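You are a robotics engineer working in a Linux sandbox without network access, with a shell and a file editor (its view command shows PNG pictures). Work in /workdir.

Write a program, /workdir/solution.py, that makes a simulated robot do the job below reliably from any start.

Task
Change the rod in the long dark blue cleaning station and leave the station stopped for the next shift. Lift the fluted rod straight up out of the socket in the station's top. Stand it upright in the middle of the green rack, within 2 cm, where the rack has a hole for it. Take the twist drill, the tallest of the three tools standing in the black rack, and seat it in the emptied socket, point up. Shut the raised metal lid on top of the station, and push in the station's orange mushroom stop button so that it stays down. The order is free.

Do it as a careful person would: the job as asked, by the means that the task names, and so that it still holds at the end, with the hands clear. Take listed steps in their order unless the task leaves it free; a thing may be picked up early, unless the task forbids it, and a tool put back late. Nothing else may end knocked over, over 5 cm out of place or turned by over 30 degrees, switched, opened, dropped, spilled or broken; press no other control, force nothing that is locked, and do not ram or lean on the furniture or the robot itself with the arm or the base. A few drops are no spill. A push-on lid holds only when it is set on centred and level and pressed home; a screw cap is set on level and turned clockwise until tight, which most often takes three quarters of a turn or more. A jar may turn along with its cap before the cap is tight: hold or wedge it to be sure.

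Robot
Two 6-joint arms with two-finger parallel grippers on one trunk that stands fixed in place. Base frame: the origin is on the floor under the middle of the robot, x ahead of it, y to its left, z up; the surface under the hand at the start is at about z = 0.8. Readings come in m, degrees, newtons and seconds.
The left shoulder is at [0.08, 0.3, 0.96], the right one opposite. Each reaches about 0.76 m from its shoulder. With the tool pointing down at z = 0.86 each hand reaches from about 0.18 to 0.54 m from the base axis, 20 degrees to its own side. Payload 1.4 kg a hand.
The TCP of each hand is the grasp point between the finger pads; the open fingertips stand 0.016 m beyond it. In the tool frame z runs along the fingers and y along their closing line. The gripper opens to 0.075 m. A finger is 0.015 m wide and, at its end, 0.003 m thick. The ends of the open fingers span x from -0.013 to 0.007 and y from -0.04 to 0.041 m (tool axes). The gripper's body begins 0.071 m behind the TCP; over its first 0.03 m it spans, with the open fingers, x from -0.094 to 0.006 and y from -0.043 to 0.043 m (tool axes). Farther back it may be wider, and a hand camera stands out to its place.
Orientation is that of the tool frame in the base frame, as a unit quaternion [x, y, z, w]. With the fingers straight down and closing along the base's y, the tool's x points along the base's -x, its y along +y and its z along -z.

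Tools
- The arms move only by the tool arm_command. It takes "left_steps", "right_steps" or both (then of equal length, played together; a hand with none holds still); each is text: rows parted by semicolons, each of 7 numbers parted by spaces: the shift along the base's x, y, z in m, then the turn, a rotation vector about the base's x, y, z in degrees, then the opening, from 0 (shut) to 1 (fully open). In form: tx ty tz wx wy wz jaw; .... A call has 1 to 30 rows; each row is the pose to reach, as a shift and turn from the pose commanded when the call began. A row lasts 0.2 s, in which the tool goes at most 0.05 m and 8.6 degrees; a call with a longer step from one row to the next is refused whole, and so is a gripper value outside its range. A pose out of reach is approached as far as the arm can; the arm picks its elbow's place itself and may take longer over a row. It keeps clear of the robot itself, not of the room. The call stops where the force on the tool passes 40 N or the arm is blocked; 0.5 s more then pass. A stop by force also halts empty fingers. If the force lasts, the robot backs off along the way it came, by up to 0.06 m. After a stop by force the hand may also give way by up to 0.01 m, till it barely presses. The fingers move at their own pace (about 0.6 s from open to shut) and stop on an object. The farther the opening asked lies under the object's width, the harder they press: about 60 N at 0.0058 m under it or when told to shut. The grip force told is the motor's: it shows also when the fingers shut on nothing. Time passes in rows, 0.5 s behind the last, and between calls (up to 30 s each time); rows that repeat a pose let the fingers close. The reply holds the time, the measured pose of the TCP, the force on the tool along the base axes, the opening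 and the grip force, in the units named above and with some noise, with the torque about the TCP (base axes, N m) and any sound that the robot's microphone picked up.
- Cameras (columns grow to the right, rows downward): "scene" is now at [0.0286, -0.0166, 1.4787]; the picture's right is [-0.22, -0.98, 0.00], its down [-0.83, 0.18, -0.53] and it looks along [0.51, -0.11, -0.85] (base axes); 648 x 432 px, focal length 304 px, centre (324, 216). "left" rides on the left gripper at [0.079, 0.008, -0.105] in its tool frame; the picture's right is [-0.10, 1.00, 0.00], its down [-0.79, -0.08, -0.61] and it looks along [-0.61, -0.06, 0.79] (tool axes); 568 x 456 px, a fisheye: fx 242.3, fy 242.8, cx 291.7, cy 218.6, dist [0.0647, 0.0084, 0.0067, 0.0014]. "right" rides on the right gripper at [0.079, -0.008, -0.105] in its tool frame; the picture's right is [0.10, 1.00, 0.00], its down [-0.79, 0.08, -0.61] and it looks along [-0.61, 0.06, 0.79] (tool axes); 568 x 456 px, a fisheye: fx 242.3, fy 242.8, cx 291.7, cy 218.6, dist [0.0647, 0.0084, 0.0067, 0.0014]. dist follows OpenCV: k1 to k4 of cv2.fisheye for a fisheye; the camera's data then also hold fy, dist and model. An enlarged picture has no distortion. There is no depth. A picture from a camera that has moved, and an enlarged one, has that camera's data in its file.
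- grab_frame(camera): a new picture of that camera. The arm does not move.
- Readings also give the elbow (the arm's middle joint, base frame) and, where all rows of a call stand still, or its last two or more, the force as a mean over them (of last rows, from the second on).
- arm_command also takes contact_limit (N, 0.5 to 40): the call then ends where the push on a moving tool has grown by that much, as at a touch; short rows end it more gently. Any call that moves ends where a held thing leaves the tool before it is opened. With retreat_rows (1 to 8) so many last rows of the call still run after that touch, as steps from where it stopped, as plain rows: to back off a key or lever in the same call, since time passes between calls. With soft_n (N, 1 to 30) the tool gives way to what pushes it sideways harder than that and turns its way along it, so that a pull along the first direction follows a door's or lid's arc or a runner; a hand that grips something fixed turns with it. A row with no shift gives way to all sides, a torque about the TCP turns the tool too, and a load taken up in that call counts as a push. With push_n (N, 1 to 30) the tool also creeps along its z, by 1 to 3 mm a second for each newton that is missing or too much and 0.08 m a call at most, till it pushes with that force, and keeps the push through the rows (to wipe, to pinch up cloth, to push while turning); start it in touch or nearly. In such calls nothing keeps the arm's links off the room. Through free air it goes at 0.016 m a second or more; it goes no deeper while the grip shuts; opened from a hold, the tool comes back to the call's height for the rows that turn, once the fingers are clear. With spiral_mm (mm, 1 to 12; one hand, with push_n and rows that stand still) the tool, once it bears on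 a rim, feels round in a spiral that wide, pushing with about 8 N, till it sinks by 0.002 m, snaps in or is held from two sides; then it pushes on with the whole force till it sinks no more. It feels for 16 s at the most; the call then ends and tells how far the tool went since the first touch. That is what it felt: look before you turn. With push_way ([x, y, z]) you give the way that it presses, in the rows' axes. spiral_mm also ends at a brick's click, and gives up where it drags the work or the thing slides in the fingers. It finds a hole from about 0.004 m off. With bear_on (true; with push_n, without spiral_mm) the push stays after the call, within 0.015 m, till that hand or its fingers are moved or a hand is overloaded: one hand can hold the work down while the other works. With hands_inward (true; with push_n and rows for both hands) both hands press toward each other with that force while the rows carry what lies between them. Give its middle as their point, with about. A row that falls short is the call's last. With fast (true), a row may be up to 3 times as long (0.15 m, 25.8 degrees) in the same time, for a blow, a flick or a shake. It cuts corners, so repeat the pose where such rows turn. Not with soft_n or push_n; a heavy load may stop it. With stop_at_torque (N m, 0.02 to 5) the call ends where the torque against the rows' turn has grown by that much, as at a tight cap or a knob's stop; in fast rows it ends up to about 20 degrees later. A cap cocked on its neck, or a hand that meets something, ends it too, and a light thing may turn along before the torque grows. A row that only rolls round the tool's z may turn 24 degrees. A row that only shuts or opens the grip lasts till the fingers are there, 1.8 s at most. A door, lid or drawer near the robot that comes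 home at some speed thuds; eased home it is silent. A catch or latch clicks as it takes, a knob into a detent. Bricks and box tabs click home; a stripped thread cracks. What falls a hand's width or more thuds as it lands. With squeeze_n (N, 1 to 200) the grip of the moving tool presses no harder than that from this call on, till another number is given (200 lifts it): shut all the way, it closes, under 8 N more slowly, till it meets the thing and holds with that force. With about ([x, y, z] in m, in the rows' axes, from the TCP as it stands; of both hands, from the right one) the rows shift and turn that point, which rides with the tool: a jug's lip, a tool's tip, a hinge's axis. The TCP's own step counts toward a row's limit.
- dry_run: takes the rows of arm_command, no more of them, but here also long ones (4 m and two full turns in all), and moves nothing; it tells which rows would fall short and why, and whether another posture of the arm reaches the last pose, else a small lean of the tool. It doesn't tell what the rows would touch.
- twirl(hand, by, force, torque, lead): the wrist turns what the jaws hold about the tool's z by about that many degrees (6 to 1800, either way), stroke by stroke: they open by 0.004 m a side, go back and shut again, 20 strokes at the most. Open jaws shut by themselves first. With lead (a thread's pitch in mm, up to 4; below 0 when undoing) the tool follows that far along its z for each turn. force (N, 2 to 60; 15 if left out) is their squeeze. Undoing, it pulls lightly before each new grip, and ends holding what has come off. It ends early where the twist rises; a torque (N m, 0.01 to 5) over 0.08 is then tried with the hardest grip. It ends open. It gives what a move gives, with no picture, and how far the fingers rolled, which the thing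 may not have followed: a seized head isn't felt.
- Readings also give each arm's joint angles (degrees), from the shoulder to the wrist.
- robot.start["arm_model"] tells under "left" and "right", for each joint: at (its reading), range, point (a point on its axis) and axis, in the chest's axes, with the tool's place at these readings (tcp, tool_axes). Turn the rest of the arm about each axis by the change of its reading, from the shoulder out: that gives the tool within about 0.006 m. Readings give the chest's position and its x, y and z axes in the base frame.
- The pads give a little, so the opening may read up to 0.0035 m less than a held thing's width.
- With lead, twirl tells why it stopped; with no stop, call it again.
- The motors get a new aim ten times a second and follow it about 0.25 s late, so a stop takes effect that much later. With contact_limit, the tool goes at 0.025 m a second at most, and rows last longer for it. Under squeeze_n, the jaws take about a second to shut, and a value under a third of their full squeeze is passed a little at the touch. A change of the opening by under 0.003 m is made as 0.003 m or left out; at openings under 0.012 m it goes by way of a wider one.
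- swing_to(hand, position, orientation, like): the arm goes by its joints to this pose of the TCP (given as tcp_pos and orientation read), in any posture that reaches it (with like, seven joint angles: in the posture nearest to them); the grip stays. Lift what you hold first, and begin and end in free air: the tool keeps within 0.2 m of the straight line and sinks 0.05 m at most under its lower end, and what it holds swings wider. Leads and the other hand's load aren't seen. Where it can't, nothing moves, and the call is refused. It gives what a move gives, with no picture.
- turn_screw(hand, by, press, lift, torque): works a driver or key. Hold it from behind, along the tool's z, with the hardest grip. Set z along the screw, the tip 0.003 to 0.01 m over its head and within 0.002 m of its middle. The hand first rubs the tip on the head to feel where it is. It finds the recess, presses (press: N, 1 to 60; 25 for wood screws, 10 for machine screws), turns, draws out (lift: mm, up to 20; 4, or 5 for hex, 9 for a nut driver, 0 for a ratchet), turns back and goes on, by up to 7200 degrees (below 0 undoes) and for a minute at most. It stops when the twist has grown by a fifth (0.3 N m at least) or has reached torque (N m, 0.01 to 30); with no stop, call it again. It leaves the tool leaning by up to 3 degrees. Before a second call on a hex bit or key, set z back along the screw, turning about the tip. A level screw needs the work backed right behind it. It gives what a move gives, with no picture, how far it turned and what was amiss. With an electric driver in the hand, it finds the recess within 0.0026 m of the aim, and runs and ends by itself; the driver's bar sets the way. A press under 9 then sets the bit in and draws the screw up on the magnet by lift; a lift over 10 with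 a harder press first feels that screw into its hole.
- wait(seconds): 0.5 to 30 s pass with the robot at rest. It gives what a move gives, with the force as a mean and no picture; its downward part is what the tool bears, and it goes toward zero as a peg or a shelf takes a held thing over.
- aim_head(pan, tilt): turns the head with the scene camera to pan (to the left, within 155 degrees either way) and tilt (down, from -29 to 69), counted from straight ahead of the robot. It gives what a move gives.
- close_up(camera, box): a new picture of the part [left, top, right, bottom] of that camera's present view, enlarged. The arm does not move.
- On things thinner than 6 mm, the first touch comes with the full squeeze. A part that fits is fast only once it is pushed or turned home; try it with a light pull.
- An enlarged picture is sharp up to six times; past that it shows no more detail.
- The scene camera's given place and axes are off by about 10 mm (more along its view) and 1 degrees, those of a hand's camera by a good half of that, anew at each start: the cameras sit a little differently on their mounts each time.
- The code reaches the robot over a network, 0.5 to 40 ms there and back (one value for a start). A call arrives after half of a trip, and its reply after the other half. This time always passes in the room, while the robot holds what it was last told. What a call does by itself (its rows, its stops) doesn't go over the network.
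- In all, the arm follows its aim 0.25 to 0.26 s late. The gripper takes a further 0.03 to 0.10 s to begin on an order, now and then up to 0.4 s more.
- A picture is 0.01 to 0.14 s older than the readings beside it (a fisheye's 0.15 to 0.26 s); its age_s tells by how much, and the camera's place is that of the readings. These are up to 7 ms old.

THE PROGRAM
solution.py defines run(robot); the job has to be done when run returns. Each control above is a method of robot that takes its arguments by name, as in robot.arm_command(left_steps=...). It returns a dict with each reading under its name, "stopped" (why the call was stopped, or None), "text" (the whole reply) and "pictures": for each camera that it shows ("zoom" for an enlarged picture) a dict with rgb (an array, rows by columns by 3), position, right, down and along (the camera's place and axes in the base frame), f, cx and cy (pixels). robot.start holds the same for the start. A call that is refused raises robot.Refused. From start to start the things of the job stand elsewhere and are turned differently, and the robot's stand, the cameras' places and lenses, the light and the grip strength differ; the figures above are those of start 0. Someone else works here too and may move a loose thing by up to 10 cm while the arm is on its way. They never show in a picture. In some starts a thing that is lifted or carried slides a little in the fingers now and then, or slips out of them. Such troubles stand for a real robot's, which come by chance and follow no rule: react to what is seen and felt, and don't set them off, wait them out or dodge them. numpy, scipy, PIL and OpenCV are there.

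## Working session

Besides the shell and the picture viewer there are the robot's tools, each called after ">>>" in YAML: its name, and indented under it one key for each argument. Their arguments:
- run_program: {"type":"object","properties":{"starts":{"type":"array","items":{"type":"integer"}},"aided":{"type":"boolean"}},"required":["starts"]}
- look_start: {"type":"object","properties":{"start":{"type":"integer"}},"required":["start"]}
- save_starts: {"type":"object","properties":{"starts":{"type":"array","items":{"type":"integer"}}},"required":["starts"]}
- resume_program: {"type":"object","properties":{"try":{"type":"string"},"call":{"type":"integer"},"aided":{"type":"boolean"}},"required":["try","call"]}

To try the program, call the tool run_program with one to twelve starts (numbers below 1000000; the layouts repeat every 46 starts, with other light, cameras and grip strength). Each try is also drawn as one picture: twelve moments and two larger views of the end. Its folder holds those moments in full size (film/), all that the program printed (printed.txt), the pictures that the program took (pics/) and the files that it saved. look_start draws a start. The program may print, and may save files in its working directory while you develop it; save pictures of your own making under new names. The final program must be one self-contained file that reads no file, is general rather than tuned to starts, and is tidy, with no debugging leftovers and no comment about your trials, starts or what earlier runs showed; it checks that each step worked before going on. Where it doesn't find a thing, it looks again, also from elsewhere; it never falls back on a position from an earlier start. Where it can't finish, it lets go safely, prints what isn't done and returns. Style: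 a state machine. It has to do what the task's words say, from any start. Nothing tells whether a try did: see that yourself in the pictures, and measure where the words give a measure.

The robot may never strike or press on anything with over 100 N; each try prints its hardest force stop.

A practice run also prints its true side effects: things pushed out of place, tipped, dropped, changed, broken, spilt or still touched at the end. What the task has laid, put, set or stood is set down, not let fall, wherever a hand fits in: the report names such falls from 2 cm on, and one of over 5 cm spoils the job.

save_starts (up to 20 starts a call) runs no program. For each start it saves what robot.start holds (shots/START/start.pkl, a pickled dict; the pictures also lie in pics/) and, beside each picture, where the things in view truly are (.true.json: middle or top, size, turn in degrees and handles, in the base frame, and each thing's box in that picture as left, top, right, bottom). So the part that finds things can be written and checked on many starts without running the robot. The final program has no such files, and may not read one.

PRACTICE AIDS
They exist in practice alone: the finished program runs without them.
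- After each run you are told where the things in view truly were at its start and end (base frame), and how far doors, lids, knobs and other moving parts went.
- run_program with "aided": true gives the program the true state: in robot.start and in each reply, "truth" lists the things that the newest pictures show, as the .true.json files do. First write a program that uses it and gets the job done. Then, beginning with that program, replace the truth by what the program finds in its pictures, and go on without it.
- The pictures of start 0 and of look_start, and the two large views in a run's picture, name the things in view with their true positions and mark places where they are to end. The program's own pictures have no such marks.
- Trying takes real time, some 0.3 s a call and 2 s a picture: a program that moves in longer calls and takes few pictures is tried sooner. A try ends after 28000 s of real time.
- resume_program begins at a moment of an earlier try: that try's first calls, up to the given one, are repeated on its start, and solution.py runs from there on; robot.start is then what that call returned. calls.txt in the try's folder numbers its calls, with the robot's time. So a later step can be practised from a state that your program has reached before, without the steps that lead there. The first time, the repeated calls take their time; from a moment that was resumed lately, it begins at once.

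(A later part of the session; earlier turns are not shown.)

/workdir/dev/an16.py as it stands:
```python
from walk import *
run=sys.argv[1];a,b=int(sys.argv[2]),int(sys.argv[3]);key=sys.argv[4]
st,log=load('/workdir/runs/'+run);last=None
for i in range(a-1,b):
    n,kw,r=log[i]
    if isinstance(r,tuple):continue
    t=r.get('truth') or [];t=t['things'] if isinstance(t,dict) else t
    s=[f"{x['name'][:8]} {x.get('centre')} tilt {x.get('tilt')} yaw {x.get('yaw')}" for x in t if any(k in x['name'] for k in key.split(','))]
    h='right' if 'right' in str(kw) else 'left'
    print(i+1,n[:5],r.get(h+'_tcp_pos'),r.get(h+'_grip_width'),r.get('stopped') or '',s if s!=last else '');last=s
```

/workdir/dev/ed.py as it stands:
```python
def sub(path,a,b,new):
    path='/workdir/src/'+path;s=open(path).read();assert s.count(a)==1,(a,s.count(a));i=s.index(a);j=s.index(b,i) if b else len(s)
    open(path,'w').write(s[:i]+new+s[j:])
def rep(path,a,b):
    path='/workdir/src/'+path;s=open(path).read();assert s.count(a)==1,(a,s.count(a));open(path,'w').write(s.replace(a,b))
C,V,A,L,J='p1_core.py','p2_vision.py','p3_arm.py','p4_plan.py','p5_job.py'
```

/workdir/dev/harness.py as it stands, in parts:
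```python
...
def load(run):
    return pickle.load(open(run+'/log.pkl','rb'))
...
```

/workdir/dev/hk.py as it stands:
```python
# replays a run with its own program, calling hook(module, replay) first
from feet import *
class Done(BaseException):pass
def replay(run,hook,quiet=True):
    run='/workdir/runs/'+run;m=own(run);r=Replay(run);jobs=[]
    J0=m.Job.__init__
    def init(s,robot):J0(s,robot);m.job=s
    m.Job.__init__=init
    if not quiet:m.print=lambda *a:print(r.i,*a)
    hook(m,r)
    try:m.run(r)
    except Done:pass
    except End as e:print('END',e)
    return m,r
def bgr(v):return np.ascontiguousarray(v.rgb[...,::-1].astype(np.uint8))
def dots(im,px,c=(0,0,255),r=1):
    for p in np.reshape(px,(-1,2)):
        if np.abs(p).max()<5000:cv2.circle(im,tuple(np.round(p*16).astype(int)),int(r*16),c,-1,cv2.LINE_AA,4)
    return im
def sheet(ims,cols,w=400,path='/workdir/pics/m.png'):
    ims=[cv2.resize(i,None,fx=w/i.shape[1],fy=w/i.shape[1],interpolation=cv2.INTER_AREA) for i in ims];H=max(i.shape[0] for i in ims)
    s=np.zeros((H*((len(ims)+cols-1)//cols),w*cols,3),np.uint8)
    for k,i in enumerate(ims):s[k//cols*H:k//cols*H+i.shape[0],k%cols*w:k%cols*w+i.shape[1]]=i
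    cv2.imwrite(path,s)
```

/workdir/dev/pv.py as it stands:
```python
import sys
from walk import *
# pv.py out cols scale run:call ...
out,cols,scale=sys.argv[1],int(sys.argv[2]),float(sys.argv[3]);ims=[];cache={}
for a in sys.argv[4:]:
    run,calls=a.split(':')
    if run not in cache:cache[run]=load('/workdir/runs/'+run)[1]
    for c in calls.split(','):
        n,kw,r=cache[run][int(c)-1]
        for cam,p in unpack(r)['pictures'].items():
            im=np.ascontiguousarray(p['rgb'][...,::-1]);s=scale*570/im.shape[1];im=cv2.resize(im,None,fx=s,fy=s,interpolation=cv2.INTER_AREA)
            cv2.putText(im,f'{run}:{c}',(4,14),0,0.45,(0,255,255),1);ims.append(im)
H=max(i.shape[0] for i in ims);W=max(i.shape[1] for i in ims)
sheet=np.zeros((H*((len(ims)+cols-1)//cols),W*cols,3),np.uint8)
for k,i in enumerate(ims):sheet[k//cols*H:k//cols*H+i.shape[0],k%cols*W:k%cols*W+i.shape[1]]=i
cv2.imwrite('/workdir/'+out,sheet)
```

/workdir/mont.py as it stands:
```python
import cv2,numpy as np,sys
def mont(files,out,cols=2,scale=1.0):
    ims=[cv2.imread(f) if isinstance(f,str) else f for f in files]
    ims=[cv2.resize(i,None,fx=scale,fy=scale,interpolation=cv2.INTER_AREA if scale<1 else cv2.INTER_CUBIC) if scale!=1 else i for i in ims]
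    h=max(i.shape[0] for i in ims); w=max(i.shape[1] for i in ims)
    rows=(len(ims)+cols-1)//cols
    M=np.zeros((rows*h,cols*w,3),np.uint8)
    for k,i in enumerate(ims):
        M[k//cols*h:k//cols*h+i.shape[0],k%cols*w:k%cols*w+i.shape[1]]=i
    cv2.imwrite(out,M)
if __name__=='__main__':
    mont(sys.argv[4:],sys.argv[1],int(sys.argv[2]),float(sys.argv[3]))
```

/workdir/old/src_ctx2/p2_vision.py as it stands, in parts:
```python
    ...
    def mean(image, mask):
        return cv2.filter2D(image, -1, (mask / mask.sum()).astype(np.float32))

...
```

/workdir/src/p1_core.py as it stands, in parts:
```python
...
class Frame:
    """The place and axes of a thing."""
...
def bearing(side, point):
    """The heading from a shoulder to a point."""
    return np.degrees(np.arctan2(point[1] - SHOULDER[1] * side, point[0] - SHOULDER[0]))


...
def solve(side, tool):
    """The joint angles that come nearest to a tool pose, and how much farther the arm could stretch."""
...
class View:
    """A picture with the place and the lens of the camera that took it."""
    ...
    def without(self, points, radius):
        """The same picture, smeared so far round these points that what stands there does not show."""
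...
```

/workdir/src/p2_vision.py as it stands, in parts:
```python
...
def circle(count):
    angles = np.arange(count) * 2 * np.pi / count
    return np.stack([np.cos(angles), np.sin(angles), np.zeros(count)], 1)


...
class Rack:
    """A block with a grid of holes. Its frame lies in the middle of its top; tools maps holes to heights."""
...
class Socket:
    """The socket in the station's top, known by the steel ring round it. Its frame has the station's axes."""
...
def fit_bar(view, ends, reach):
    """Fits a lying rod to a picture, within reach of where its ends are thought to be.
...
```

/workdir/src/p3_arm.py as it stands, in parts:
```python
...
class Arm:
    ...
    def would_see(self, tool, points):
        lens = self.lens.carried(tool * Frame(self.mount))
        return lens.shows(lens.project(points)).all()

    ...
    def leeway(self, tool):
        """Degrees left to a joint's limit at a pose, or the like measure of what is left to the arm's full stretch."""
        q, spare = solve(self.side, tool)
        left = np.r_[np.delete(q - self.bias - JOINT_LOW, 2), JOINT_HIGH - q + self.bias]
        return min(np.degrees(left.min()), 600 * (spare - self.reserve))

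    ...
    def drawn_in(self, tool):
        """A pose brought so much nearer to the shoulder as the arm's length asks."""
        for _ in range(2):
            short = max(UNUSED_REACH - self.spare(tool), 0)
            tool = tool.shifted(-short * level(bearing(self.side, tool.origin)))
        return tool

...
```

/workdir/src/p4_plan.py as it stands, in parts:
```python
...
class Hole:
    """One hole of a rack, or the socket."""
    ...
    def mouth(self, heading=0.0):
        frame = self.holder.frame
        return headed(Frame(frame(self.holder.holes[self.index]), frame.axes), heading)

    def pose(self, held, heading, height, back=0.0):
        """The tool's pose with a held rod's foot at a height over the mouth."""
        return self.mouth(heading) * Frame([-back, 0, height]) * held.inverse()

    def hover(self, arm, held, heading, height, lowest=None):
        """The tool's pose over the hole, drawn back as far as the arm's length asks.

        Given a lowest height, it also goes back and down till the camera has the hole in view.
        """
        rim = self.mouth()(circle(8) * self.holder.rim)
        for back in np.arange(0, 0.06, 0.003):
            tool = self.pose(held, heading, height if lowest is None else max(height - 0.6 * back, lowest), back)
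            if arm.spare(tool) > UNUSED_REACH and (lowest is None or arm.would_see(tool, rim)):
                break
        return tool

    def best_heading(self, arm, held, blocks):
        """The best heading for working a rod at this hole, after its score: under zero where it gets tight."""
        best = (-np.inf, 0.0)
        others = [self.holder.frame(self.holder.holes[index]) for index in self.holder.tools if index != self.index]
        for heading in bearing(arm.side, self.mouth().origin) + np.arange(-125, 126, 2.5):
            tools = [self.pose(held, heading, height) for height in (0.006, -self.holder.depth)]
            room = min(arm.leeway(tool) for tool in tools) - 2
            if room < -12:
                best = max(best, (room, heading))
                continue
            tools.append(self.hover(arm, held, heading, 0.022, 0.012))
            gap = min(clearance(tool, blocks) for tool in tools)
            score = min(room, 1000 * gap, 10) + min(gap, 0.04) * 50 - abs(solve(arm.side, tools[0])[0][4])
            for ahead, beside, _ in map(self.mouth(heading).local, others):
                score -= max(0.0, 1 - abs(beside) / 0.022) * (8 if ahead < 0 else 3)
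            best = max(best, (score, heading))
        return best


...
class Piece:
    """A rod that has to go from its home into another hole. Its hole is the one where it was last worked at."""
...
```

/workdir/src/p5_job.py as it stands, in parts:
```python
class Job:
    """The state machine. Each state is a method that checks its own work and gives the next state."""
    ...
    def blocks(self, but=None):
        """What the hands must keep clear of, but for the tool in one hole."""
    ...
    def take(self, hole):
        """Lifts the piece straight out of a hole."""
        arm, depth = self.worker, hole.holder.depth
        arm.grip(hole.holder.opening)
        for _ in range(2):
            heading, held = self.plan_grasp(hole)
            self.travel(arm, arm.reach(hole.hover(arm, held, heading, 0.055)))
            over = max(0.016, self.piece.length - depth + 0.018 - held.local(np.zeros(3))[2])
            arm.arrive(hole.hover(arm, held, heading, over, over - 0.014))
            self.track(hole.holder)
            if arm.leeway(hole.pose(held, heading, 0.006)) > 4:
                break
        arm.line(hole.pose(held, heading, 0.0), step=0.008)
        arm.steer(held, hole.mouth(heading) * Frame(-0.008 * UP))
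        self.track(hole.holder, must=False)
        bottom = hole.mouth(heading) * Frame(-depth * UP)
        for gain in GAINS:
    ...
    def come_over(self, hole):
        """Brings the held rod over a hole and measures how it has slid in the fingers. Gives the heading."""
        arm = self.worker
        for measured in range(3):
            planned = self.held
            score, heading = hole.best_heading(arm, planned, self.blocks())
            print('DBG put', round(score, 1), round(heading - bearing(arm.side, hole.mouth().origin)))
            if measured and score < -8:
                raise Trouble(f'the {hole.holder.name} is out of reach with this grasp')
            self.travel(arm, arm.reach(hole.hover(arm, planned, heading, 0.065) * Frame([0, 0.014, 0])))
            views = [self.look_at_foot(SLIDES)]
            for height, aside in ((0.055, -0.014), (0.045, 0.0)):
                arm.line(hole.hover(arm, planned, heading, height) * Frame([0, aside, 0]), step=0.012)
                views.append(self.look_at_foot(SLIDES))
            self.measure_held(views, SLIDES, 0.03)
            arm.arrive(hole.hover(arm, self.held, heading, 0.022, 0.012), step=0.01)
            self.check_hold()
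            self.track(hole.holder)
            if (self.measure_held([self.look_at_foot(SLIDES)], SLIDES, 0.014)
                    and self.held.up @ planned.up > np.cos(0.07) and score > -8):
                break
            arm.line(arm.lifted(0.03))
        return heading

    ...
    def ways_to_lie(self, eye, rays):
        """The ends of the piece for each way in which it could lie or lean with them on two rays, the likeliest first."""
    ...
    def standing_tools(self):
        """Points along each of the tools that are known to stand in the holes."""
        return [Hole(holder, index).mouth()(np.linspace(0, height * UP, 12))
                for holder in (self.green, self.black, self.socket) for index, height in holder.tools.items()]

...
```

```bash
cd /workdir/dev; cat /tmp/c1.txt | grep start; cat > c2.py <<'E'
from walk import *
import pickle
D=pickle.load(open('bars.pkl','rb'))
for d in D:
    j=Job.__new__(Job);j.green,j.black,j.socket=Rack('g',3,True),Rack('b',4,False),Socket();j.piece=Piece('x',d['length']);j.misses=[]
    for h,(o,a,t) in zip((j.green,j.black,j.socket),d['holders']):h.frame=Frame(o,a);h.tools=t
    p=dict(d['pic']);p['rgb']=cv2.imdecode(p['rgb'],1);v=View(p)
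    ways=j.ways_to_lie(d['eye'],d['rays'])
    w=v.without(np.reshape(j.standing_tools(),(-1,3)),0.009)
    fits=[(a,*fit_bar(w,e,0.04)) for a,e in ways]
    a,s,e,f=max(fits,key=lambda f:f[1]-3*f[0]);c=np.array(d['truth']['centre'])
    err=lambda e:'%4.0f rise %3.0f'%(1000*np.linalg.norm(e.mean(0)-c),1000*abs(e[1,2]-e[0,2])) if e is not None else '  None'
    print(d['run'][1:],d['i'],'true rise %3.0f'%abs(1000*d['length']*np.cos(np.radians(d['truth']['tilt']))),'old',err(d['old']),'new',err(e),'%.2f'%s,'n',len(ways),'first rise %.0f'%(1000*abs(ways[0][1][1,2]-ways[0][1][0,2])))
E
python3 c2.py
```

```text
029_start0 5
029_start1 10
029_start3 13
029_start4 18
031_start33 23
032_start12 25
032_start25 30
032_start33 35
032_start4 40
/workdir/runs/033_start37/prog.py:711: RuntimeWarning: Mean of empty slice.
033_start37 45
037_start217 50
29_start0 113 true rise   0 old    1 rise   0 new    1 rise   0 0.35 n 6 first rise 0
29_start0 150 true rise   0 old    4 rise   0 new    4 rise   0 0.33 n 6 first rise 0
29_start0 267 true rise   0 old    5 rise   0 new    5 rise   0 0.34 n 6 first rise 0
29_start0 298 true rise   0 old    6 rise   0 new    6 rise   0 0.32 n 6 first rise 0
29_start0 329 true rise   0 old    6 rise   0 new    6 rise   0 0.32 n 6 first rise 0
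29_start1 128 true rise   0 old   12 rise   0 new   12 rise   0 0.34 n 5 first rise 0
29_start1 241 true rise   0 old   12 rise   0 new   12 rise   0 0.34 n 6 first rise 0
29_start1 269 true rise   0 old   12 rise   0 new   12 rise   0 0.33 n 6 first rise 0
29_start1 306 true rise   0 old   63 rise   0 new   85 rise   0 0.12 n 6 first rise 0
29_start1 340 true rise   0 old   11 rise   0 new   11 rise   0 0.36 n 6 first rise 0
29_start3 115 true rise   0 old   14 rise   0 new   14 rise   0 0.37 n 5 first rise 0
29_start3 151 true rise   0 old   15 rise   0 new   15 rise   0 0.34 n 6 first rise 0
29_start3 276 true rise   0 old   14 rise   0 new   15 rise   0 0.29 n 2 first rise 0
29_start4 242 true rise 100 old   21 rise  94 new   12 rise 100 0.19 n 2 first rise 0
29_start4 279 true rise   0 old   10 rise   0 new   10 rise   0 0.37 n 6 first rise 0
29_start4 311 true rise   0 old   10 rise   0 new   10 rise   0 0.36 n 6 first rise 0
29_start4 343 true rise   0 old  213 rise  92 new  217 rise  99 0.11 n 3 first rise 0
29_start4 381 true rise   0 old   10 rise   0 new   10 rise   0 0.41 n 6 first rise 0
31_start33 134 true rise   0 old    4 rise   1 new    4 rise   1 0.30 n 6 first rise 0
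31_start33 155 true rise   0 old    5 rise   2 new    5 rise   2 0.27 n 5 first rise 0
31_start33 184 true rise   0 old   12 rise   0 new   12 rise   0 0.27 n 6 first rise 0
31_start33 212 true rise   0 old   14 rise  12 new   14 rise  12 0.27 n 5 first rise 83
31_start33 250 true rise   0 old    5 rise   0 new    5 rise   0 0.38 n 6 first rise 0
32_start12 631 true rise   0 old    1 rise   0 new    1 rise   0 0.31 n 6 first rise 27
32_start12 660 true rise   0 old    3 rise   0 new    3 rise   0 0.23 n 6 first rise 0
32_start25 133 true rise   0 old    1 rise   0 new    1 rise   0 0.33 n 6 first rise 0
32_start25 250 true rise  89 old   13 rise  88 new   13 rise  88 0.26 n 4 first rise 21
32_start25 270 true rise  89 old   12 rise  88 new   12 rise  88 0.25 n 5 first rise 22
32_start25 290 true rise  89 old   13 rise  88 new   13 rise  88 0.24 n 5 first rise 21
32_start25 310 true rise  89 old   13 rise  88 new   13 rise  88 0.26 n 5 first rise 21
32_start33 150 true rise   0 old    3 rise   0 new    3 rise   0 0.37 n 5 first rise 0
32_start33 271 true rise  89 old   10 rise  88 new   10 rise  88 0.24 n 6 first rise 31
32_start33 299 true rise  89 old   10 rise  88 new   10 rise  88 0.28 n 5 first rise 31
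32_start33 326 true rise  89 old    9 rise  89 new    9 rise  89 0.26 n 5 first rise 31
32_start33 353 true rise  89 old   10 rise  88 new   10 rise  88 0.27 n 6 first rise 31
32_start4 131 true rise   0 old   None new  802 rise   0 0.14 n 5 first rise 0
32_start4 148 true rise   0 old   None new  813 rise  25 0.12 n 5 first rise 23
32_start4 165 true rise   0 old   None new  801 rise   1 0.13 n 5 first rise 24
32_start4 182 true rise   0 old   None new  801 rise   1 0.12 n 5 first rise 24
32_start4 199 true rise   0 old   None new  801 rise   0 0.13 n 6 first rise 24
33_start37 577 true rise   0 old   None new  189 rise  76 -0.00 n 6 first rise 81
33_start37 622 true rise   0 old   19 rise   0 new   19 rise   0 0.38 n 5 first rise 0
33_start37 651 true rise   0 old   19 rise   0 new   19 rise   0 0.38 n 5 first rise 0
33_start37 680 true rise   0 old   19 rise   0 new   19 rise   0 0.38 n 6 first rise 0
33_start37 709 true rise   0 old   19 rise   0 new   19 rise   0 0.38 n 6 first rise 0
37_start217 183 true rise   0 old   88 rise  63 new    4 rise   3 0.30 n 6 first rise 62
37_start217 214 true rise   0 old   87 rise  63 new    3 rise   3 0.30 n 6 first rise 62
37_start217 245 true rise   0 old   88 rise  63 new    3 rise   3 0.31 n 6 first rise 62
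37_start217 276 true rise   0 old   87 rise  63 new    3 rise   3 0.30 n 6 first rise 62
37_start217 307 true rise   0 old   88 rise  63 new    3 rise   3 0.30 n 6 first rise 62/tmp/prog_11047.py:731: RuntimeWarning: invalid value encountered in scalar divide
  np.log(second / first)))
```

```bash
cd /workdir/dev; for r in 032_start25:235:272 032_start33:255:300; do IFS=: read a b c <<< $r; echo == $a; grep -E "DBG (INJ|new|ways|fetch|bar|touch|pinch)|^[0-9]+ [a-z_]+:" ../runs/$a/dbg.txt | awk -v b=$b -v c=$c '$1>=b && $1<=c' | cut -c1-170; done; python3 an16.py 032_start25 246 262 "carbide d" | grep carbide;  python3 an16.py 032_start33 266 285 "carbide d" | cut -c1-120; grep -h "left the tool" ../runs/0[012]*/printed.txt | cut -c1-70
```

```text
== 032_start25
245 DBG new [[0.863, 0.316, 0.8], [0.989, 0.359, 0.8]] 4 False
246 DBG ways 0.196 0.82 0 [(9, [[0.763, 0.291, 0.881], [0.845, 0.319, 0.902]]), (12, [[0.763, 0.291, 0.879], [0.756, 0.289, 0.968]])]
246 DBG fetch 7.4 left False [0.764 0.292 0.892] [10.  0.  3.] [-0.57  0.    0.82] 0.036 [ -5.  65.  50.  -2. -23.  -9.]
250 DBG bars [(9, 0.189, 22, -0.28), (12, 0.255, 88, 0.64), (17, 0.183, 10, -0.48), (20, 0.21, 37, 0.03)]
250 DBG bar [[0.765, 0.302, 0.88], [0.758, 0.294, 0.968]]
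250 DBG fetch 8.1 left False [0.749 0.298 0.927] [42.  0. 28.] [-0.94  0.   -0.34] 0.036 [ -0.  53.  70. -17.   2.   5.]
253 DBG bars [(0, 0.018, 88, -0.14)]
253 DBG bar [[0.765, 0.303, 0.88], [0.757, 0.291, 0.968]]
253 fetch_piece: the drill was not made out where it lies
265 DBG new [[0.865, 0.316, 0.8], [0.989, 0.359, 0.8]] 5 False
266 DBG ways 0.191 0.84 1 [(10, [[0.764, 0.291, 0.881], [0.846, 0.32, 0.903]]), (12, [[0.765, 0.292, 0.88], [0.756, 0.289, 0.968]])]
266 DBG fetch 7.4 left False [0.765 0.292 0.891] [10.  0.  3.] [-0.57  0.    0.82] 0.036 [ -5.  65.  50.  -2. -23.  -9.]
270 DBG bars [(10, 0.153, 23, 0.62), (12, 0.248, 88, 1.56), (15, 0.148, 10, -0.38), (22, 0.174, 38, 0.5), (23, 0.246, 88, 1.34)]
270 DBG bar [[0.766, 0.303, 0.88], [0.759, 0.293, 0.968]]
270 DBG fetch 8.7 left False [0.752 0.304 0.928] [42.  0. 28.] [-0.94  0.   -0.34] 0.036 [ 7. 61. 50.  2. 35. 23.]
== 032_start33
266 DBG new [[0.814, 0.339, 0.8], [0.952, 0.39, 0.8]] 6 False
267 DBG ways 0.249 0.64 0 [(7, [[0.739, 0.314, 0.882], [0.817, 0.342, 0.912]]), (12, [[0.737, 0.313, 0.88], [0.748, 0.315, 0.968]])]
267 DBG fetch 8.3 left False [0.753 0.319 0.899] [22.  0. -6.] [-0.71  0.    0.71] 0.036 [ -3.  62.  51.   3. -20. -10.]
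271 DBG bars [(7, 0.212, 31, 0.03), (12, 0.243, 88, 0.11), (15, 0.222, 46, 0.03), (18, 0.181, 19, 0.37), (19, 0.24, 84, -0.01), (20, 0.234, 62, 0.16)]
271 DBG bar [[0.729, 0.318, 0.88], [0.741, 0.315, 0.968]]
271 DBG fetch 10.5 left False [0.723 0.319 0.93 ] [42.  0. 28.] [-0.94  0.   -0.34] 0.036 [ 5. 52. 60.  6. 17.  9.]
274 DBG bars [(0, 0.246, 88, 0.88)]
274 DBG bar [[0.728, 0.327, 0.88], [0.739, 0.32, 0.968]]
274 DBG fetch 10.0 left False [0.725 0.33  0.925] [44.  0. 11.] [-1.  0.  0.] 0.036 [ 13.  58.  68. -23.  48.   9.]
278 DBG touch [ 1.2  3.5 19.8]
279 DBG touch [ 1.5  3.3 20.2]
280 DBG touch [ 1.7  3.  19.8]
280 DBG pinch 0.0359 [ 1.7  3.  19.8]
281 fetch_piece: the fingers missed the drill
294 DBG new [[0.814, 0.339, 0.8], [0.952, 0.39, 0.8]] 5 False
295 DBG ways 0.248 0.62 1 [(6, [[0.739, 0.314, 0.882], [0.818, 0.342, 0.912]]), (12, [[0.737, 0.313, 0.88], [0.748, 0.315, 0.968]])]
295 DBG fetch 8.3 left False [0.753 0.319 0.899] [22.  0. -6.] [-0.71  0.    0.71] 0.036 [ -3.  62.  51.   3. -21. -10.]
299 DBG bars [(6, 0.213, 32, -0.25), (12, 0.278, 88, -0.22), (15, 0.232, 46, -0.19), (18, 0.191, 19, -0.48), (19, 0.277, 84, -0.25)]
299 DBG bar [[0.729, 0.317, 0.88], [0.74, 0.315, 0.968]]
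299 DBG fetch 10.5 left False [0.723 0.319 0.93 ] [42.  0. 28.] [-0.94  0.   -0.34] 0.036 [ 5. 52. 61.  6. 17.  9.]
246 close None None  ['carbide  [0.773, 0.297, 0.918] tilt 0 yaw 91.0']
266 grab_ None None  ['carbide  [0.742, 0.321, 0.919] tilt 0 yaw 91.0']
267 close None None  
268 arm_c [0.3369, 0.2902, 1.0249] 0.0  
269 arm_c [0.7199, 0.3203, 1.071] 0.0  
270 arm_c [0.7201, 0.3205, 1.0692] 0.0749  
271 close None None  
272 arm_c [0.7036, 0.3212, 1.0773] 0.0749  
273 arm_c [0.7036, 0.3213, 1.0774] 0.0749  
274 close None None  
275 arm_c [0.7015, 0.3213, 1.0821] 0.0359  
276 arm_c [0.7257, 0.3326, 0.9658] 0.0359  
277 arm_c [0.7253, 0.3302, 0.9524] 0.0359  
278 arm_c [0.7267, 0.3352, 0.9505] 0.0359  
279 arm_c [0.727, 0.335, 0.9509] 0.0359  
280 arm_c [0.7272, 0.3347, 0.9505] 0.0359  
281 arm_c [0.7266, 0.3365, 0.9615] 0.0359  
282 arm_c [0.727, 0.3372, 0.9832] 0.0359  
283 arm_c [0.3314, 0.3675, 1.0258] 0.0359  
284 arm_c [0.106, 0.5758, 1.028] 0.0359  
285 arm_c [0.1084, -0.5746, 1.0165] 0.0  
EXC Trouble('the left arm was stopped: stopped in row 5 (left hand): t
take_piece: the left arm was stopped: stopped in row 4 (left hand): th
put_back: the left arm was stopped: stopped in row 7 (left hand): the 
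take_piece: the left arm was stopped: stopped in row 4 (left hand): th
take_piece: the left arm was stopped: stopped in row 4 (left hand): th
take_piece: the left arm was stopped: stopped in row 4 (left hand): th
set_piece: the left arm was stopped: stopped in row 30 (left hand): th
take_piece: the left arm was stopped: stopped in row 5 (left hand): th
set_piece: the left arm was stopped: stopped in row 17 (left hand): th
set_piece: the left arm was stopped: stopped in row 4 (left hand): the
fetch_piece: the right arm was stopped: stopped in row 3 (right hand):
```

```bash
cd /workdir/dev; sed -n '/^class Silhouette/,/^def find_button/p' ../src/p2_vision.py
```

```text
class Silhouette:
    """The outline of a mirroring rod that stands near a frame's z axis, on the plane there that faces the camera."""

    def __init__(self, views, frame, low, high):
        self.eye = frame.local(views[0].camera.origin)
        self.aside = unit(np.cross(UP, self.eye))
        self.cell = max(0.5 * np.linalg.norm(self.eye) / views[0].focal[0], 0.00005)
        count = int(0.012 / self.cell)
        self.across, self.along = np.arange(-count, count + 1) * self.cell, np.arange(low, high, self.cell)
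        plane = self.along[:, None, None] * UP + self.across[:, None] * self.aside
        self.pictures = np.array([view.sample(view.project(frame(plane))) for view in views])
        edges = [first_edges(self.pictures[:, :, ::way][:, :, :count * 9 // 10], count // 14) for way in (1, -1)]
        votes = [ndimage.gaussian_filter1d(np.bincount(columns, 0.3 + rows / len(self.along), count), 2)
                 for rows, columns in edges]
        left, right = np.meshgrid(self.across[:count], -self.across[:count], indexing='ij')
        likely = np.exp(-((left + right) / 0.01) ** 2 - ((right - left - 2 * ROD_RADIUS) / 0.002) ** 2)
        pair = np.unravel_index(np.argmax(np.outer(*votes) * likely), likely.shape)
        self.flanks = []
        for way, column, (rows, columns) in zip((1, -1), pair, edges):
            straight = np.abs(columns - column) <= 4
            self.flanks.append((self.along[rows[straight]], way * self.across[columns[straight]]))

    def shares(self, low, high):
        """How much of each flank is seen between two heights."""
        return np.array([np.sum((along > low) & (along < high)) for along, _ in self.flanks]) * self.cell / (high - low)

    def sides(self, low, high):
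        return np.array([across[(along > low) & (along < high)].mean() for along, across in self.flanks])

    def stands(self):
        """Whether a rod runs through the whole picture."""
        ends = self.along[[0, -1]]
        print('DBG stands', self.shares(*ends), [np.round(1000 * np.median(f[1]), 1) for f in self.flanks if len(f[1])])
        return self.shares(*ends).min() > 0.55 and abs(np.ptp(self.sides(*ends)) - 2 * ROD_RADIUS) < 0.0012

    def foot(self):
        """How plainly the rod's lower end shows, and its middle or None. The rod's width tells its distance."""
        if self.shares(*self.along[[0, -1]]).min() < 0.08:
            return 0.0, None
        distance, radius = np.hypot(*self.eye[:2]), ROD_RADIUS - ROD_CHAMFER
        offsets = self.across - self.sides(*self.along[[0, -1]]).mean()
        inner = np.abs(offsets) < 0.8 * radius
        columns, rows = first_edges(self.pictures.swapaxes(1, 2)[:, inner], 1)
        slope = self.eye[2] / distance
        votes = self.along[rows] + slope * np.sqrt(radius ** 2 - offsets[inner][columns] ** 2)
        ends = np.arange(self.along[0] + 0.003, self.along[-1] - 0.008, self.cell)
        arc = np.sum(np.abs(votes - ends[:, None]) < 3 * self.cell, 1) / inner.sum()
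        begins = [np.mean(self.shares(end + 0.0007, end + 0.0037) - self.shares(end - 0.003, end)) for end in ends]
        best = np.argmax(ndimage.gaussian_filter1d(arc, 1.5) + begins)
        end = ends[best]
        flanks = self.shares(end, end + 0.008)
        print('DBG foot', round(arc[best], 2), round(begins[best], 2), flanks)
        if min(arc[best], begins[best]) < 0.2 or flanks.min() < 0.15 or arc[best] + begins[best] < 0.8:
            return 0.0, None
        sides = self.sides(end, end + 0.008)
        lowest = sides.mean() * self.aside + (end - slope * radius) * UP
        nearest = self.eye + (2 * ROD_RADIUS / np.ptp(sides) - radius / distance) * (lowest - self.eye)
        return arc[best] + begins[best] + flanks.mean(), nearest - radius * np.cross(self.aside, UP)


def dark_spots(view, frame, half):
    """Hole-sized dark spots on a frame's plane: local places and the colour round each."""
    cell = 0.001
    colour, seen, local = overhead(view, frame, half, cell)
    shade = np.log(colour.max(-1) + 6)
    across, down = np.mgrid[-12:13, -12:13] * cell
    radius, angle = np.hypot(across, down) / (BORE + CHAMFER), np.arctan2(down, across)
    ring = (radius > 1.3) & (radius < 1.8)
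    around = np.sort([mean_under(shade, ring & (np.cos(angle - k * np.pi / 4) > 0.9)) for k in range(8)], 0)
    score = (around[0] + around[1]) / 2 - mean_under(shade, radius < 0.62)
    found = tuple(peaks(score * ndimage.binary_erosion(seen, iterations=8), 15, 0.18)[:80].T)
    return local[found], mean_under(colour, ring)[found]


def greenness(colour):
    return (colour[..., 1] - np.maximum(colour[..., 0], colour[..., 2])) / (colour[..., 1] + 10)


def match_grid(spots, columns, rows, slack):
    """The best grid of holes among the spots: which spots, and their cells counted from the middle."""
    best = (0.0, [], [])
    flat = spots[:, :2]
    terms = np.c_[flat, np.ones(len(flat))]
    last = np.array([columns - 1, rows - 1])
    for corner in flat:
        steps = flat - corner
        near = steps[np.abs(np.log(np.linalg.norm(steps, axis=1) / PITCH + 1e-9)) < slack]
        for a, b in itertools.permutations(near, 2):
            if (a[0] * b[1] - a[1] * b[0]) < np.cos(1.2 * slack) * np.linalg.norm(a) * np.linalg.norm(b):
                continue
            cells = steps @ np.linalg.inv([a, b])
            for tolerance in (0.2, 0.25, 0.2):
                whole = np.round(cells)
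                hit = (np.linalg.norm(cells - whole, axis=1) < tolerance) & (np.abs(whole).max(1) <= 3)
                cells = terms @ np.linalg.lstsq(terms[hit], whole[hit], rcond=None)[0]
            worth = hit * (1 - 2 * np.linalg.norm(cells - whole, axis=1))
            for start in itertools.product(range(1 - columns, 1), range(1 - rows, 1)):
                index = whole - start
                inside = hit & (index >= 0).all(1) & (index <= last).all(1)
                if worth[inside].sum() > best[0] and (np.ptp(index[inside], axis=0) == last).all():
                    best = (worth[inside].sum(), np.flatnonzero(inside), index[inside] - last / 2)
    return best[1:]


class Rack:
    """A block with a grid of holes. Its frame lies in the middle of its top; tools maps holes to heights."""

    depth, rim, opening = 0.026, BORE, 0.03

    def __init__(self, name, rows, green):
        self.name, self.rows, self.green = name, rows, green
        self.holes = np.array([[i - 1, j - (rows - 1) / 2, 0] for i in range(3) for j in range(rows)]) * PITCH
        self.high = np.array([3, rows]) * PITCH / 2 + 0.001
        self.low = -self.high
        self.frame, self.tools, self.overview = None, {}, None

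    def find(self, view, near, half, slack, spread):
        """The rack's frame if the picture shows it within half of the frame near, else None."""
        spots, colours = dark_spots(view, near, half)
        spots = spots[(greenness(colours) > 0.1) == self.green]
        used, cells = match_grid(spots, 3, self.rows, slack)
        if len(used) < self.rows + 3:
            return None
        model, places = np.c_[cells * PITCH, np.zeros(len(cells))], spots[used]
        product = (model - model.mean(0)).T @ (places - places.mean(0))
        angle = np.arctan2(product[0, 1] - product[1, 0], product[0, 0] + product[1, 1])
        frame = Frame(near(places.mean(0) - spin(2, angle) @ model.mean(0)), near.axes @ spin(2, angle))
        pixels = view.project(near(places))
        frame = settle(frame, lambda f: (view.project(f(model)) - pixels).ravel(), spread, 1.0)
        if np.median(np.linalg.norm(view.meet(pixels, frame) - model, axis=1)) > 0.002:
            return None
        alike = np.pi / 2 if self.rows == 3 else np.pi
        return frame * Frame(np.zeros(3), spin(2, -alike * np.round(angle / alike)))

    def outline(self, eye):
        """The edge of each hole's dark part: its bore, or its rim where that hides the chamfer."""
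        spokes = circle(16)
        hidden = ((eye - self.holes) @ spokes.T > eye[2])[..., None]
        points = self.holes[:, None] + spokes * BORE + CHAMFER * np.where(hidden, spokes, -UP)
        return points.reshape(-1, 3), np.tile(np.cross(UP, spokes), (len(self.holes), 1))

    def refine(self, view, near, reach, spread, whole=False):
        """The frame fitted to the holes in the picture, or None if they don't bear it out, or the whole of it if asked."""
        frame, seen = fit_outline(view, near, self.outline, brighter, reach, spread)
        counts = seen.reshape(-1, 16).sum(1) * (unit(near.local(view.camera.origin) - self.holes)[:, 2] > GRAZING)
        print('DBG holes', counts, np.round(1000 * near.local(frame.origin), 1))
        grid = counts.reshape(3, -1)
        if whole and min(*grid[[0, -1]].max(1), *grid[:, [0, -1]].max(0)) < 6:
            return None
        return frame if np.maximum(counts - 6, 0).sum() >= 20 else None

    @staticmethod
    def hides_top(view, frame, hole):
        """Whether something hides the rack's plain top right behind a hole."""
        way = unit((frame.local(view.camera.origin) - hole) * [1, 1, 0])
        patch = np.linspace(0.0085, 0.014, 8)[:, None, None] * way + np.outer(np.arange(-3, 4), np.cross(UP, way)) / 1000
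        behind, around = (np.log(view.sample(view.project(frame(hole + points))) @ BRIGHT + 15)
                          for points in (-patch, 0.012 * circle(32)))
        return np.abs(behind - np.median(around)).mean() > 0.18 or not view.shows(view.project(frame(hole)))

    def measure_tools(self, views):
        """Tells the height of what stands in each hole from pictures taken from different sides.

        A tool breaks up the plain ground over its hole in each of them, and ends in a tip that glints.
        """
        heights, offsets = np.arange(0.014, 0.085, 0.001), np.linspace(-0.0065, 0.0065, 27)
        self.tools = {}
        for index, hole in enumerate(self.holes):
            if not all(self.hides_top(view, frame, hole) for view, frame in views):
                continue
            busy, glint = [], []
            for view, frame in views:
                aside = unit(np.cross(UP, frame.local(view.camera.origin) - hole))
                pixels = view.project(frame(hole + heights[:, None, None] * UP + offsets[:, None] * aside))
                shade = ndimage.gaussian_filter(np.log(view.sample(pixels) @ BRIGHT + 15), 0.7)
                core = ndimage.uniform_filter1d(shade[:, 8:-8].mean(1), 5)
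                shown = view.shows(pixels).all(1)
                busy.append(np.where(shown, np.ptp(shade, axis=1), np.inf))
                glint.append(np.where(shown, core - np.roll(core, 11), np.inf))
            filled = np.cumsum(np.where(np.min(busy, 0) > 0.2, 1, -2)).argmax()
            if filled > 18:
                self.tools[index] = heights[18 + np.min(glint, 0)[18:filled + 1].argmax()] + 0.003


class Socket:
    """The socket in the station's top, known by the steel ring round it. Its frame has the station's axes."""

    name, depth, rim, opening = 'socket', 0.0185, RING_RADIUS, 0.04
    holes, low, high = np.zeros((1, 3)), np.array([-0.087, -0.46]), np.array([0.2, 0.45])

    def __init__(self):
        self.frame, self.tools = None, {}

    @staticmethod
    def fit(view, near, reach, spread):
        def contrast(change):
            return -change @ GREY_ON_BLUE + 0.3 * np.linalg.norm(change, axis=-1)

        return fit_disc(view, near, RING_RADIUS, contrast, reach, spread)

    def refine(self, view, near, reach, spread):
        """The frame fitted to the ring in the picture, or None if it doesn't bear it out."""
        frame, share = self.fit(view, near, reach, spread)
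        return frame if share > 0.5 and unit(near.local(view.camera.origin))[2] > GRAZING else None

    def find(self, view, near, half, spread):
        """The ring's frame within half of the frame near, or None."""
        cell = 0.001
        colour, seen, local = overhead(view, near, half + 0.02, cell)
        across, down = np.mgrid[-20:21, -20:21] * cell
        radius, angle = np.hypot(across, down) / RING_RADIUS, np.arctan2(down, across)
        grey, steps = colour @ GREY_ON_BLUE, []
        for k in range(8):
            sector = np.cos(angle - k * np.pi / 4) > 0.9
            steps.append(mean_under(grey, sector & (abs(radius - 0.75) < 0.13))
                         - mean_under(grey, sector & (abs(radius - 1.35) < 0.2)))
        score = np.sort(steps, 0)[1:4].mean(0) * seen
        fits = [self.fit(view, Frame(near(local[tuple(index)]), near.axes), (0.002, 0.002, 0.05), spread)
                for index in peaks(score, 15, 5)[:3]]
        frame, share = max(fits, key=lambda fit: fit[1], default=(None, 0))
        return frame if share > 0.6 else None


def yellowish(colour):
    red, green, blue = np.moveaxis(colour, -1, 0)
    return (blue < 0.8 * green) & (green > 0.75 * red) & (red > 0.8 * green) & (green > 90)


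def find_button(view, near, half, spread):
```

```bash
cd /workdir/dev; python3 - <<'E'
from ed import *
rep(V,"np.log(second / first)))","np.log((second + 1e-6) / (first + 1e-6))))")
E
for s in 222 223; do grep -B7 -A1 "cannot reach" ../runs/037_start$s/dbg.txt | cut -c1-130; grep "DBG plan" ../runs/037_start$s/dbg.txt | tail -2; echo; done; grep -B8 "lost from" ../runs/037_start220/dbg.txt | cut -c1-130
```

```text
133 DBG stands [0.7928 0.982 ] [np.float64(-4.8), np.float64(5.1)]
133 DBG state next_part
133 DBG state choose_drill
149 DBG holes [14  9  4  9 16  6 10  8  9  7 14 12] [0.4 0.3 1.3]
149 DBG sighted black rack [ 5.  3. -0.]
149 DBG state take_piece
150 DBG plan [-4.3 -3.3 -0.1  1.2  2.8  1.3  2.7  1.1  1.   0.8 -5.2 -5.6] 70
150 take_piece: the left arm cannot reach [ 0.378 -0.139  0.956]
150 DBG state find_piece
153 DBG holes [11  9  4 11 13  4  8 11 13  8 16 14] [-0.1  0.5  1.9]
153 DBG sighted black rack [-0. -1.  0.]
154 DBG stands [0.9911 0.7768] [np.float64(-5.1), np.float64(4.9)]
154 DBG state take_piece
155 DBG plan [-4.3 -3.3 -0.1  1.2  3.1  1.5  2.8  1.3  1.1  0.9 -5.1 -5.5] -70
155 take_piece: the left arm cannot reach [ 0.457 -0.068  0.956]
155 DBG state find_piece
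155 DBG plan [-4.3 -3.3 -0.1  1.2  3.1  1.5  2.8  1.3  1.1  0.9 -5.1 -5.5] -70
160 DBG plan [-4.3 -3.3 -0.1  1.2  3.3  2.3  4.1  2.6  2.5  2.3 -3.8 -4.1] -22

125 DBG stands [0.5636 0.9636] [np.float64(-4.9), np.float64(5.0)]
125 DBG state next_part
125 DBG state choose_drill
141 DBG holes [16 12  3  9 16  7 13  9  7  7 15 12] [-0.5  0.8  2. ]
141 DBG sighted black rack [ 2. -1. -1.]
141 DBG state take_piece
142 DBG plan [-4.8 -3.7 -0.6  0.7  2.6  1.1  2.6  1.   0.9  0.7 -5.3 -5.7] -70
142 take_piece: the left arm cannot reach [ 0.478 -0.03   0.955]
142 DBG state find_piece
142 DBG plan [-4.8 -3.7 -0.6  0.7  2.6  1.1  2.6  1.   0.9  0.7 -5.3 -5.7] -70
147 DBG plan [-4.8 -3.7 -0.6  0.7  2.6  1.1  2.3  0.8  0.8  0.4 -5.4 -5.8] 70

65 DBG state choose_rod
76 DBG state take_piece
77 DBG plan [-15.5 -14.6 -11.1  -8.4  -6.2  -4.8  -3.1  -1.6  -0.2   1.4   2.6   3.7] 0
84 DBG round 0.01255 0.78 [ 2.2 -4.4  3.6]
84 DBG plan [-16.6 -15.8 -12.3 -11.3  -7.5  -6.   -4.3  -2.8  -1.4   0.2   1.3   2.9] 0
89 DBG round 0.01255 0.5 [-1.  -0.6 -1.4]
89 DBG round 0.01255 0.5 [-1.  -0.6 -1.4]
89 DBG round 0.01255 0.24 [-18.7 -11.5  23.7]
89 take_piece: the socket was lost from view
```

```bash
cd /workdir/dev; cat > c3.py <<'E'
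from hk import *
def hook(m,r):
    op=m.Job.plan_grasp
    def pg(s,hole):
        h,held=op(s,hole)
        if s.piece.name=='drill':
            a=s.worker;print(r.i,h,np.degrees(a.bias).round(1),a.reserve)
            for name,t in(('low',hole.pose(held,h,-0.026)),('6',hole.pose(held,h,0.006)),('55',hole.pose(held,h,0.055)),('hover',hole.hover(a,held,h,0.055))):
                q,sp=m.solve(a.side,t);print(name,np.degrees(q).round(),round(sp,4),round(a.leeway(t),1),t.origin)
            raise Done()
        return h,held
    m.Job.plan_grasp=pg
replay('037_start222',hook);replay('037_start223',hook)
E
python3 c3.py; python3 pv.py pics/m.png 3 0.7 037_start220:84,89
```

```text
150 21.494056004766684 [ 0.   0.5  0.1 -0.9 -2.9 -1.8] 0.0
low [-63.  64.  47.  54. -69. -74.] 0.0188 11.3 [ 0.4307 -0.1188  0.875 ]
6 [-63.  63.  42.  60. -69. -74.] 0.0127 7.6 [ 0.4307 -0.1185  0.907 ]
55 [-63.  66.  25.  74. -69. -74.] -0.0004 -0.2 [ 0.4306 -0.118   0.956 ]
hover [-69.  66.  25.  90. -70. -92.] -0.019 -11.4 [ 0.3775 -0.1388  0.9561]
142 -114.07104450160706 [ 0.   0.7 -0.2 -1.1  0.5 -0.7] 0.0
low [-29.  61.  52.  52.  70.  75.] 0.0262 15.7 [ 0.4553 -0.0827  0.8744]
6 [-29.  60.  48.  58.  70.  75.] 0.0199 11.9 [ 0.4552 -0.0825  0.9064]
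55 [-29.  61.  35.  70.  70.  75.] 0.0064 3.8 [ 0.455  -0.0822  0.9554]
hover [-23.  66.  25.  92.  70.  94.] -0.0132 -7.9 [ 0.4782 -0.0302  0.9552]
```

View /workdir/pics/m.png

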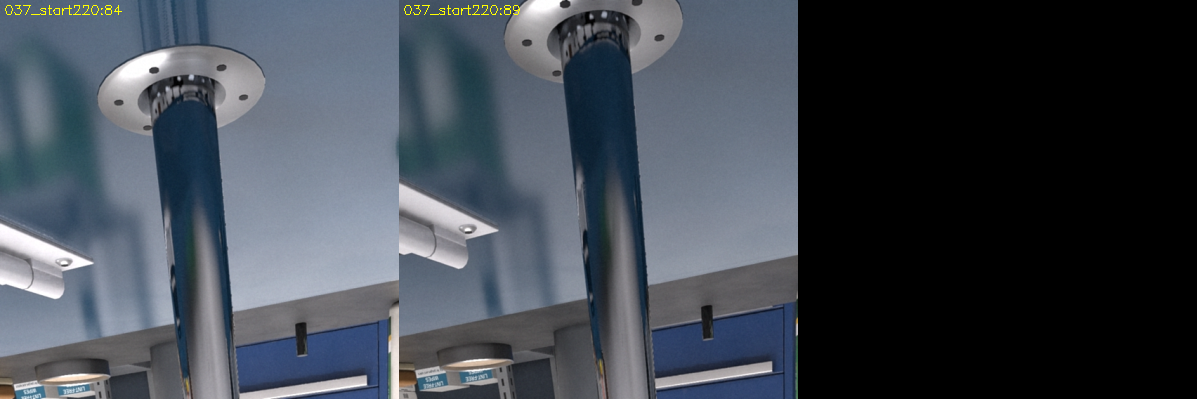

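```bash
cd /workdir/dev; python3 - <<'E'
from ed import *
sub(L,'''    def hover(self, arm, held, heading, height, lowest=None):''','''    def best_heading''','''    def hover(self, arm, held, heading, height):
        """The tool's pose over the hole, as far as the arm is long."""
        return arm.drawn_in(self.pose(held, heading, height))

    def lookout(self, arm, held, heading, height, lowest):
        """The tool's pose close over the hole, gone back and down till the camera has the hole in view."""
        rim = self.mouth()(circle(8) * (self.holder.rim + 0.002))
        for back in np.arange(0, 0.06, 0.003):
            tool = arm.drawn_in(self.pose(held, heading, max(height - 0.6 * back, lowest), back))
            if arm.would_see(tool, rim):
                break
        return tool

''')
rep(L,'''            tools = [self.pose(held, heading, height) for height in (0.006, -self.holder.depth)]
            room = min(arm.leeway(tool) for tool in tools) - 2
''','''            tools = [self.pose(held, heading, height) for height in (0.006, -self.holder.depth)]
            room = min(*(arm.leeway(tool) - 2 for tool in tools), arm.leeway(self.hover(arm, held, heading, 0.065)) + 4)
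''')
rep(L,'''tools.append(self.hover(arm, held, heading, 0.022, 0.012))''','''tools.append(self.lookout(arm, held, heading, 0.022, 0.012))''')
rep(J,'''hole.hover(arm, held, heading, over, over - 0.014)''','''hole.lookout(arm, held, heading, over, over - 0.014)''')
rep(J,'''hole.hover(arm, self.held, heading, 0.022, 0.012)''','''hole.lookout(arm, self.held, heading, 0.022, 0.012)''')
E
grep -n "hover(" ../src/*.py | cut -c1-150
cat > c4.py <<'E'
# old plan against new plan at every plan_grasp / best_heading of recorded runs
from hk import *
import walk as W,time
def mk(run):
  def hook(m,r):
    op=m.Job.plan_grasp;n=[0]
    def conv(h):return W.Hole(h.holder,h.index)
    def pg(s,hole):
        h,held=op(s,hole);a=s.worker;b=s.blocks(hole);t=time.time()
        out=[]
        for H in(hole,s.piece.goal):
            o=H.best_heading(a,held,b);t=time.time();nw=conv(H).best_heading(a,held,b);t=time.time()-t;be=m.bearing(a.side,H.mouth().origin)
            hv=conv(H).hover(a,held,nw[1],0.065);lo=conv(H).lookout(a,held,nw[1],0.022,0.012);lo0=H.hover(a,held,nw[1],0.022,0.012)
            out.append('%s %.1f/%d>%.1f/%d lee %.1f %.1f d%s'%(H.holder.name[:3],o[0],o[1]-be,nw[0],nw[1]-be,a.leeway(hv),a.leeway(lo),np.round(1000*(lo.origin-lo0.origin)).astype(int)))
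        print(run[4:],r.i,' | '.join(out),'%.2fs'%t);n[0]+=1
        if s.piece.name=='drill':raise Done()
        return h,held
    m.Job.plan_grasp=pg
  return hook
for run in sys.argv[1:]:replay(run,mk(run))
E
python3 c4.py 037_start222 037_start223 034_start25 036_start42 036_start22
```

```text
../src/p4_plan.py:104:    def hover(self, arm, held, heading, height):
../src/p4_plan.py:123:            room = min(*(arm.leeway(tool) - 2 for tool in tools), arm.leeway(self.hover(arm, held, heading, 0.065)) + 4)
../src/p5_job.py:195:            self.travel(arm, arm.reach(hole.hover(arm, held, heading, 0.055)))
../src/p5_job.py:226:        arm.line(hole.hover(arm, self.held, heading, 0.06))
../src/p5_job.py:260:            self.travel(arm, arm.reach(hole.hover(arm, planned, heading, 0.065) * Frame([0, 0.014, 0])))
../src/p5_job.py:263:                arm.line(hole.hover(arm, planned, heading, height) * Frame([0, aside, 0]), step=0.012)
../src/p5_job.py:335:        arm.line(hole.hover(arm, held, heading, 0.055))
start222 76 soc 2.8/0>2.8/0 lee 4.2 4.2 d[1 0 2] | gre 2.5/37>2.5/37 lee 25.4 17.9 d[-3 -1 -2] 0.12s
start222 150 bla 0.8/70>0.8/70 lee 4.0 5.3 d[0 0 0] | soc 1.3/0>1.3/0 lee 4.2 4.2 d[1 0 5] 0.07s
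start223 77 soc 4.8/0>4.8/0 lee 4.2 5.4 d[0 0 0] | gre 2.3/-27>2.3/-27 lee 18.5 11.1 d[0 0 0] 0.11s
start223 142 bla 0.6/-70>0.6/-70 lee 4.1 9.6 d[0 0 0] | soc 0.8/0>0.8/0 lee 4.2 4.2 d[1 0 5] 0.06s
start25 73 soc 4.1/0>4.1/0 lee 4.2 12.4 d[0 0 0] | gre 2.5/0>2.5/0 lee 27.3 18.6 d[-3  0 -2] 0.14s
start25 139 bla 2.7/77>2.6/75 lee 5.6 12.2 d[0 0 0] | soc 2.2/0>2.2/0 lee 4.2 6.5 d[-3  0 -2] 0.06s
start42 72 soc 7.5/0>7.5/0 lee 4.2 5.3 d[0 0 0] | gre 7.8/35>7.8/35 lee 25.7 17.8 d[0 0 0] 0.11s
start42 190 bla 7.3/40>7.3/40 lee 29.6 22.1 d[0 0 0] | soc 9.6/0>9.6/0 lee 4.2 7.6 d[0 0 0] 0.10s
start22 74 soc 5.5/0>5.5/0 lee 4.2 4.2 d[1 0 2] | gre 9.9/-25>9.9/-25 lee 26.3 19.0 d[0 0 0] 0.10s
start22 139 bla 9.5/40>9.5/40 lee 29.0 21.2 d[0 0 0] | soc 5.6/0>5.6/0 lee 4.2 4.2 d[2 0 2] 0.06s
```

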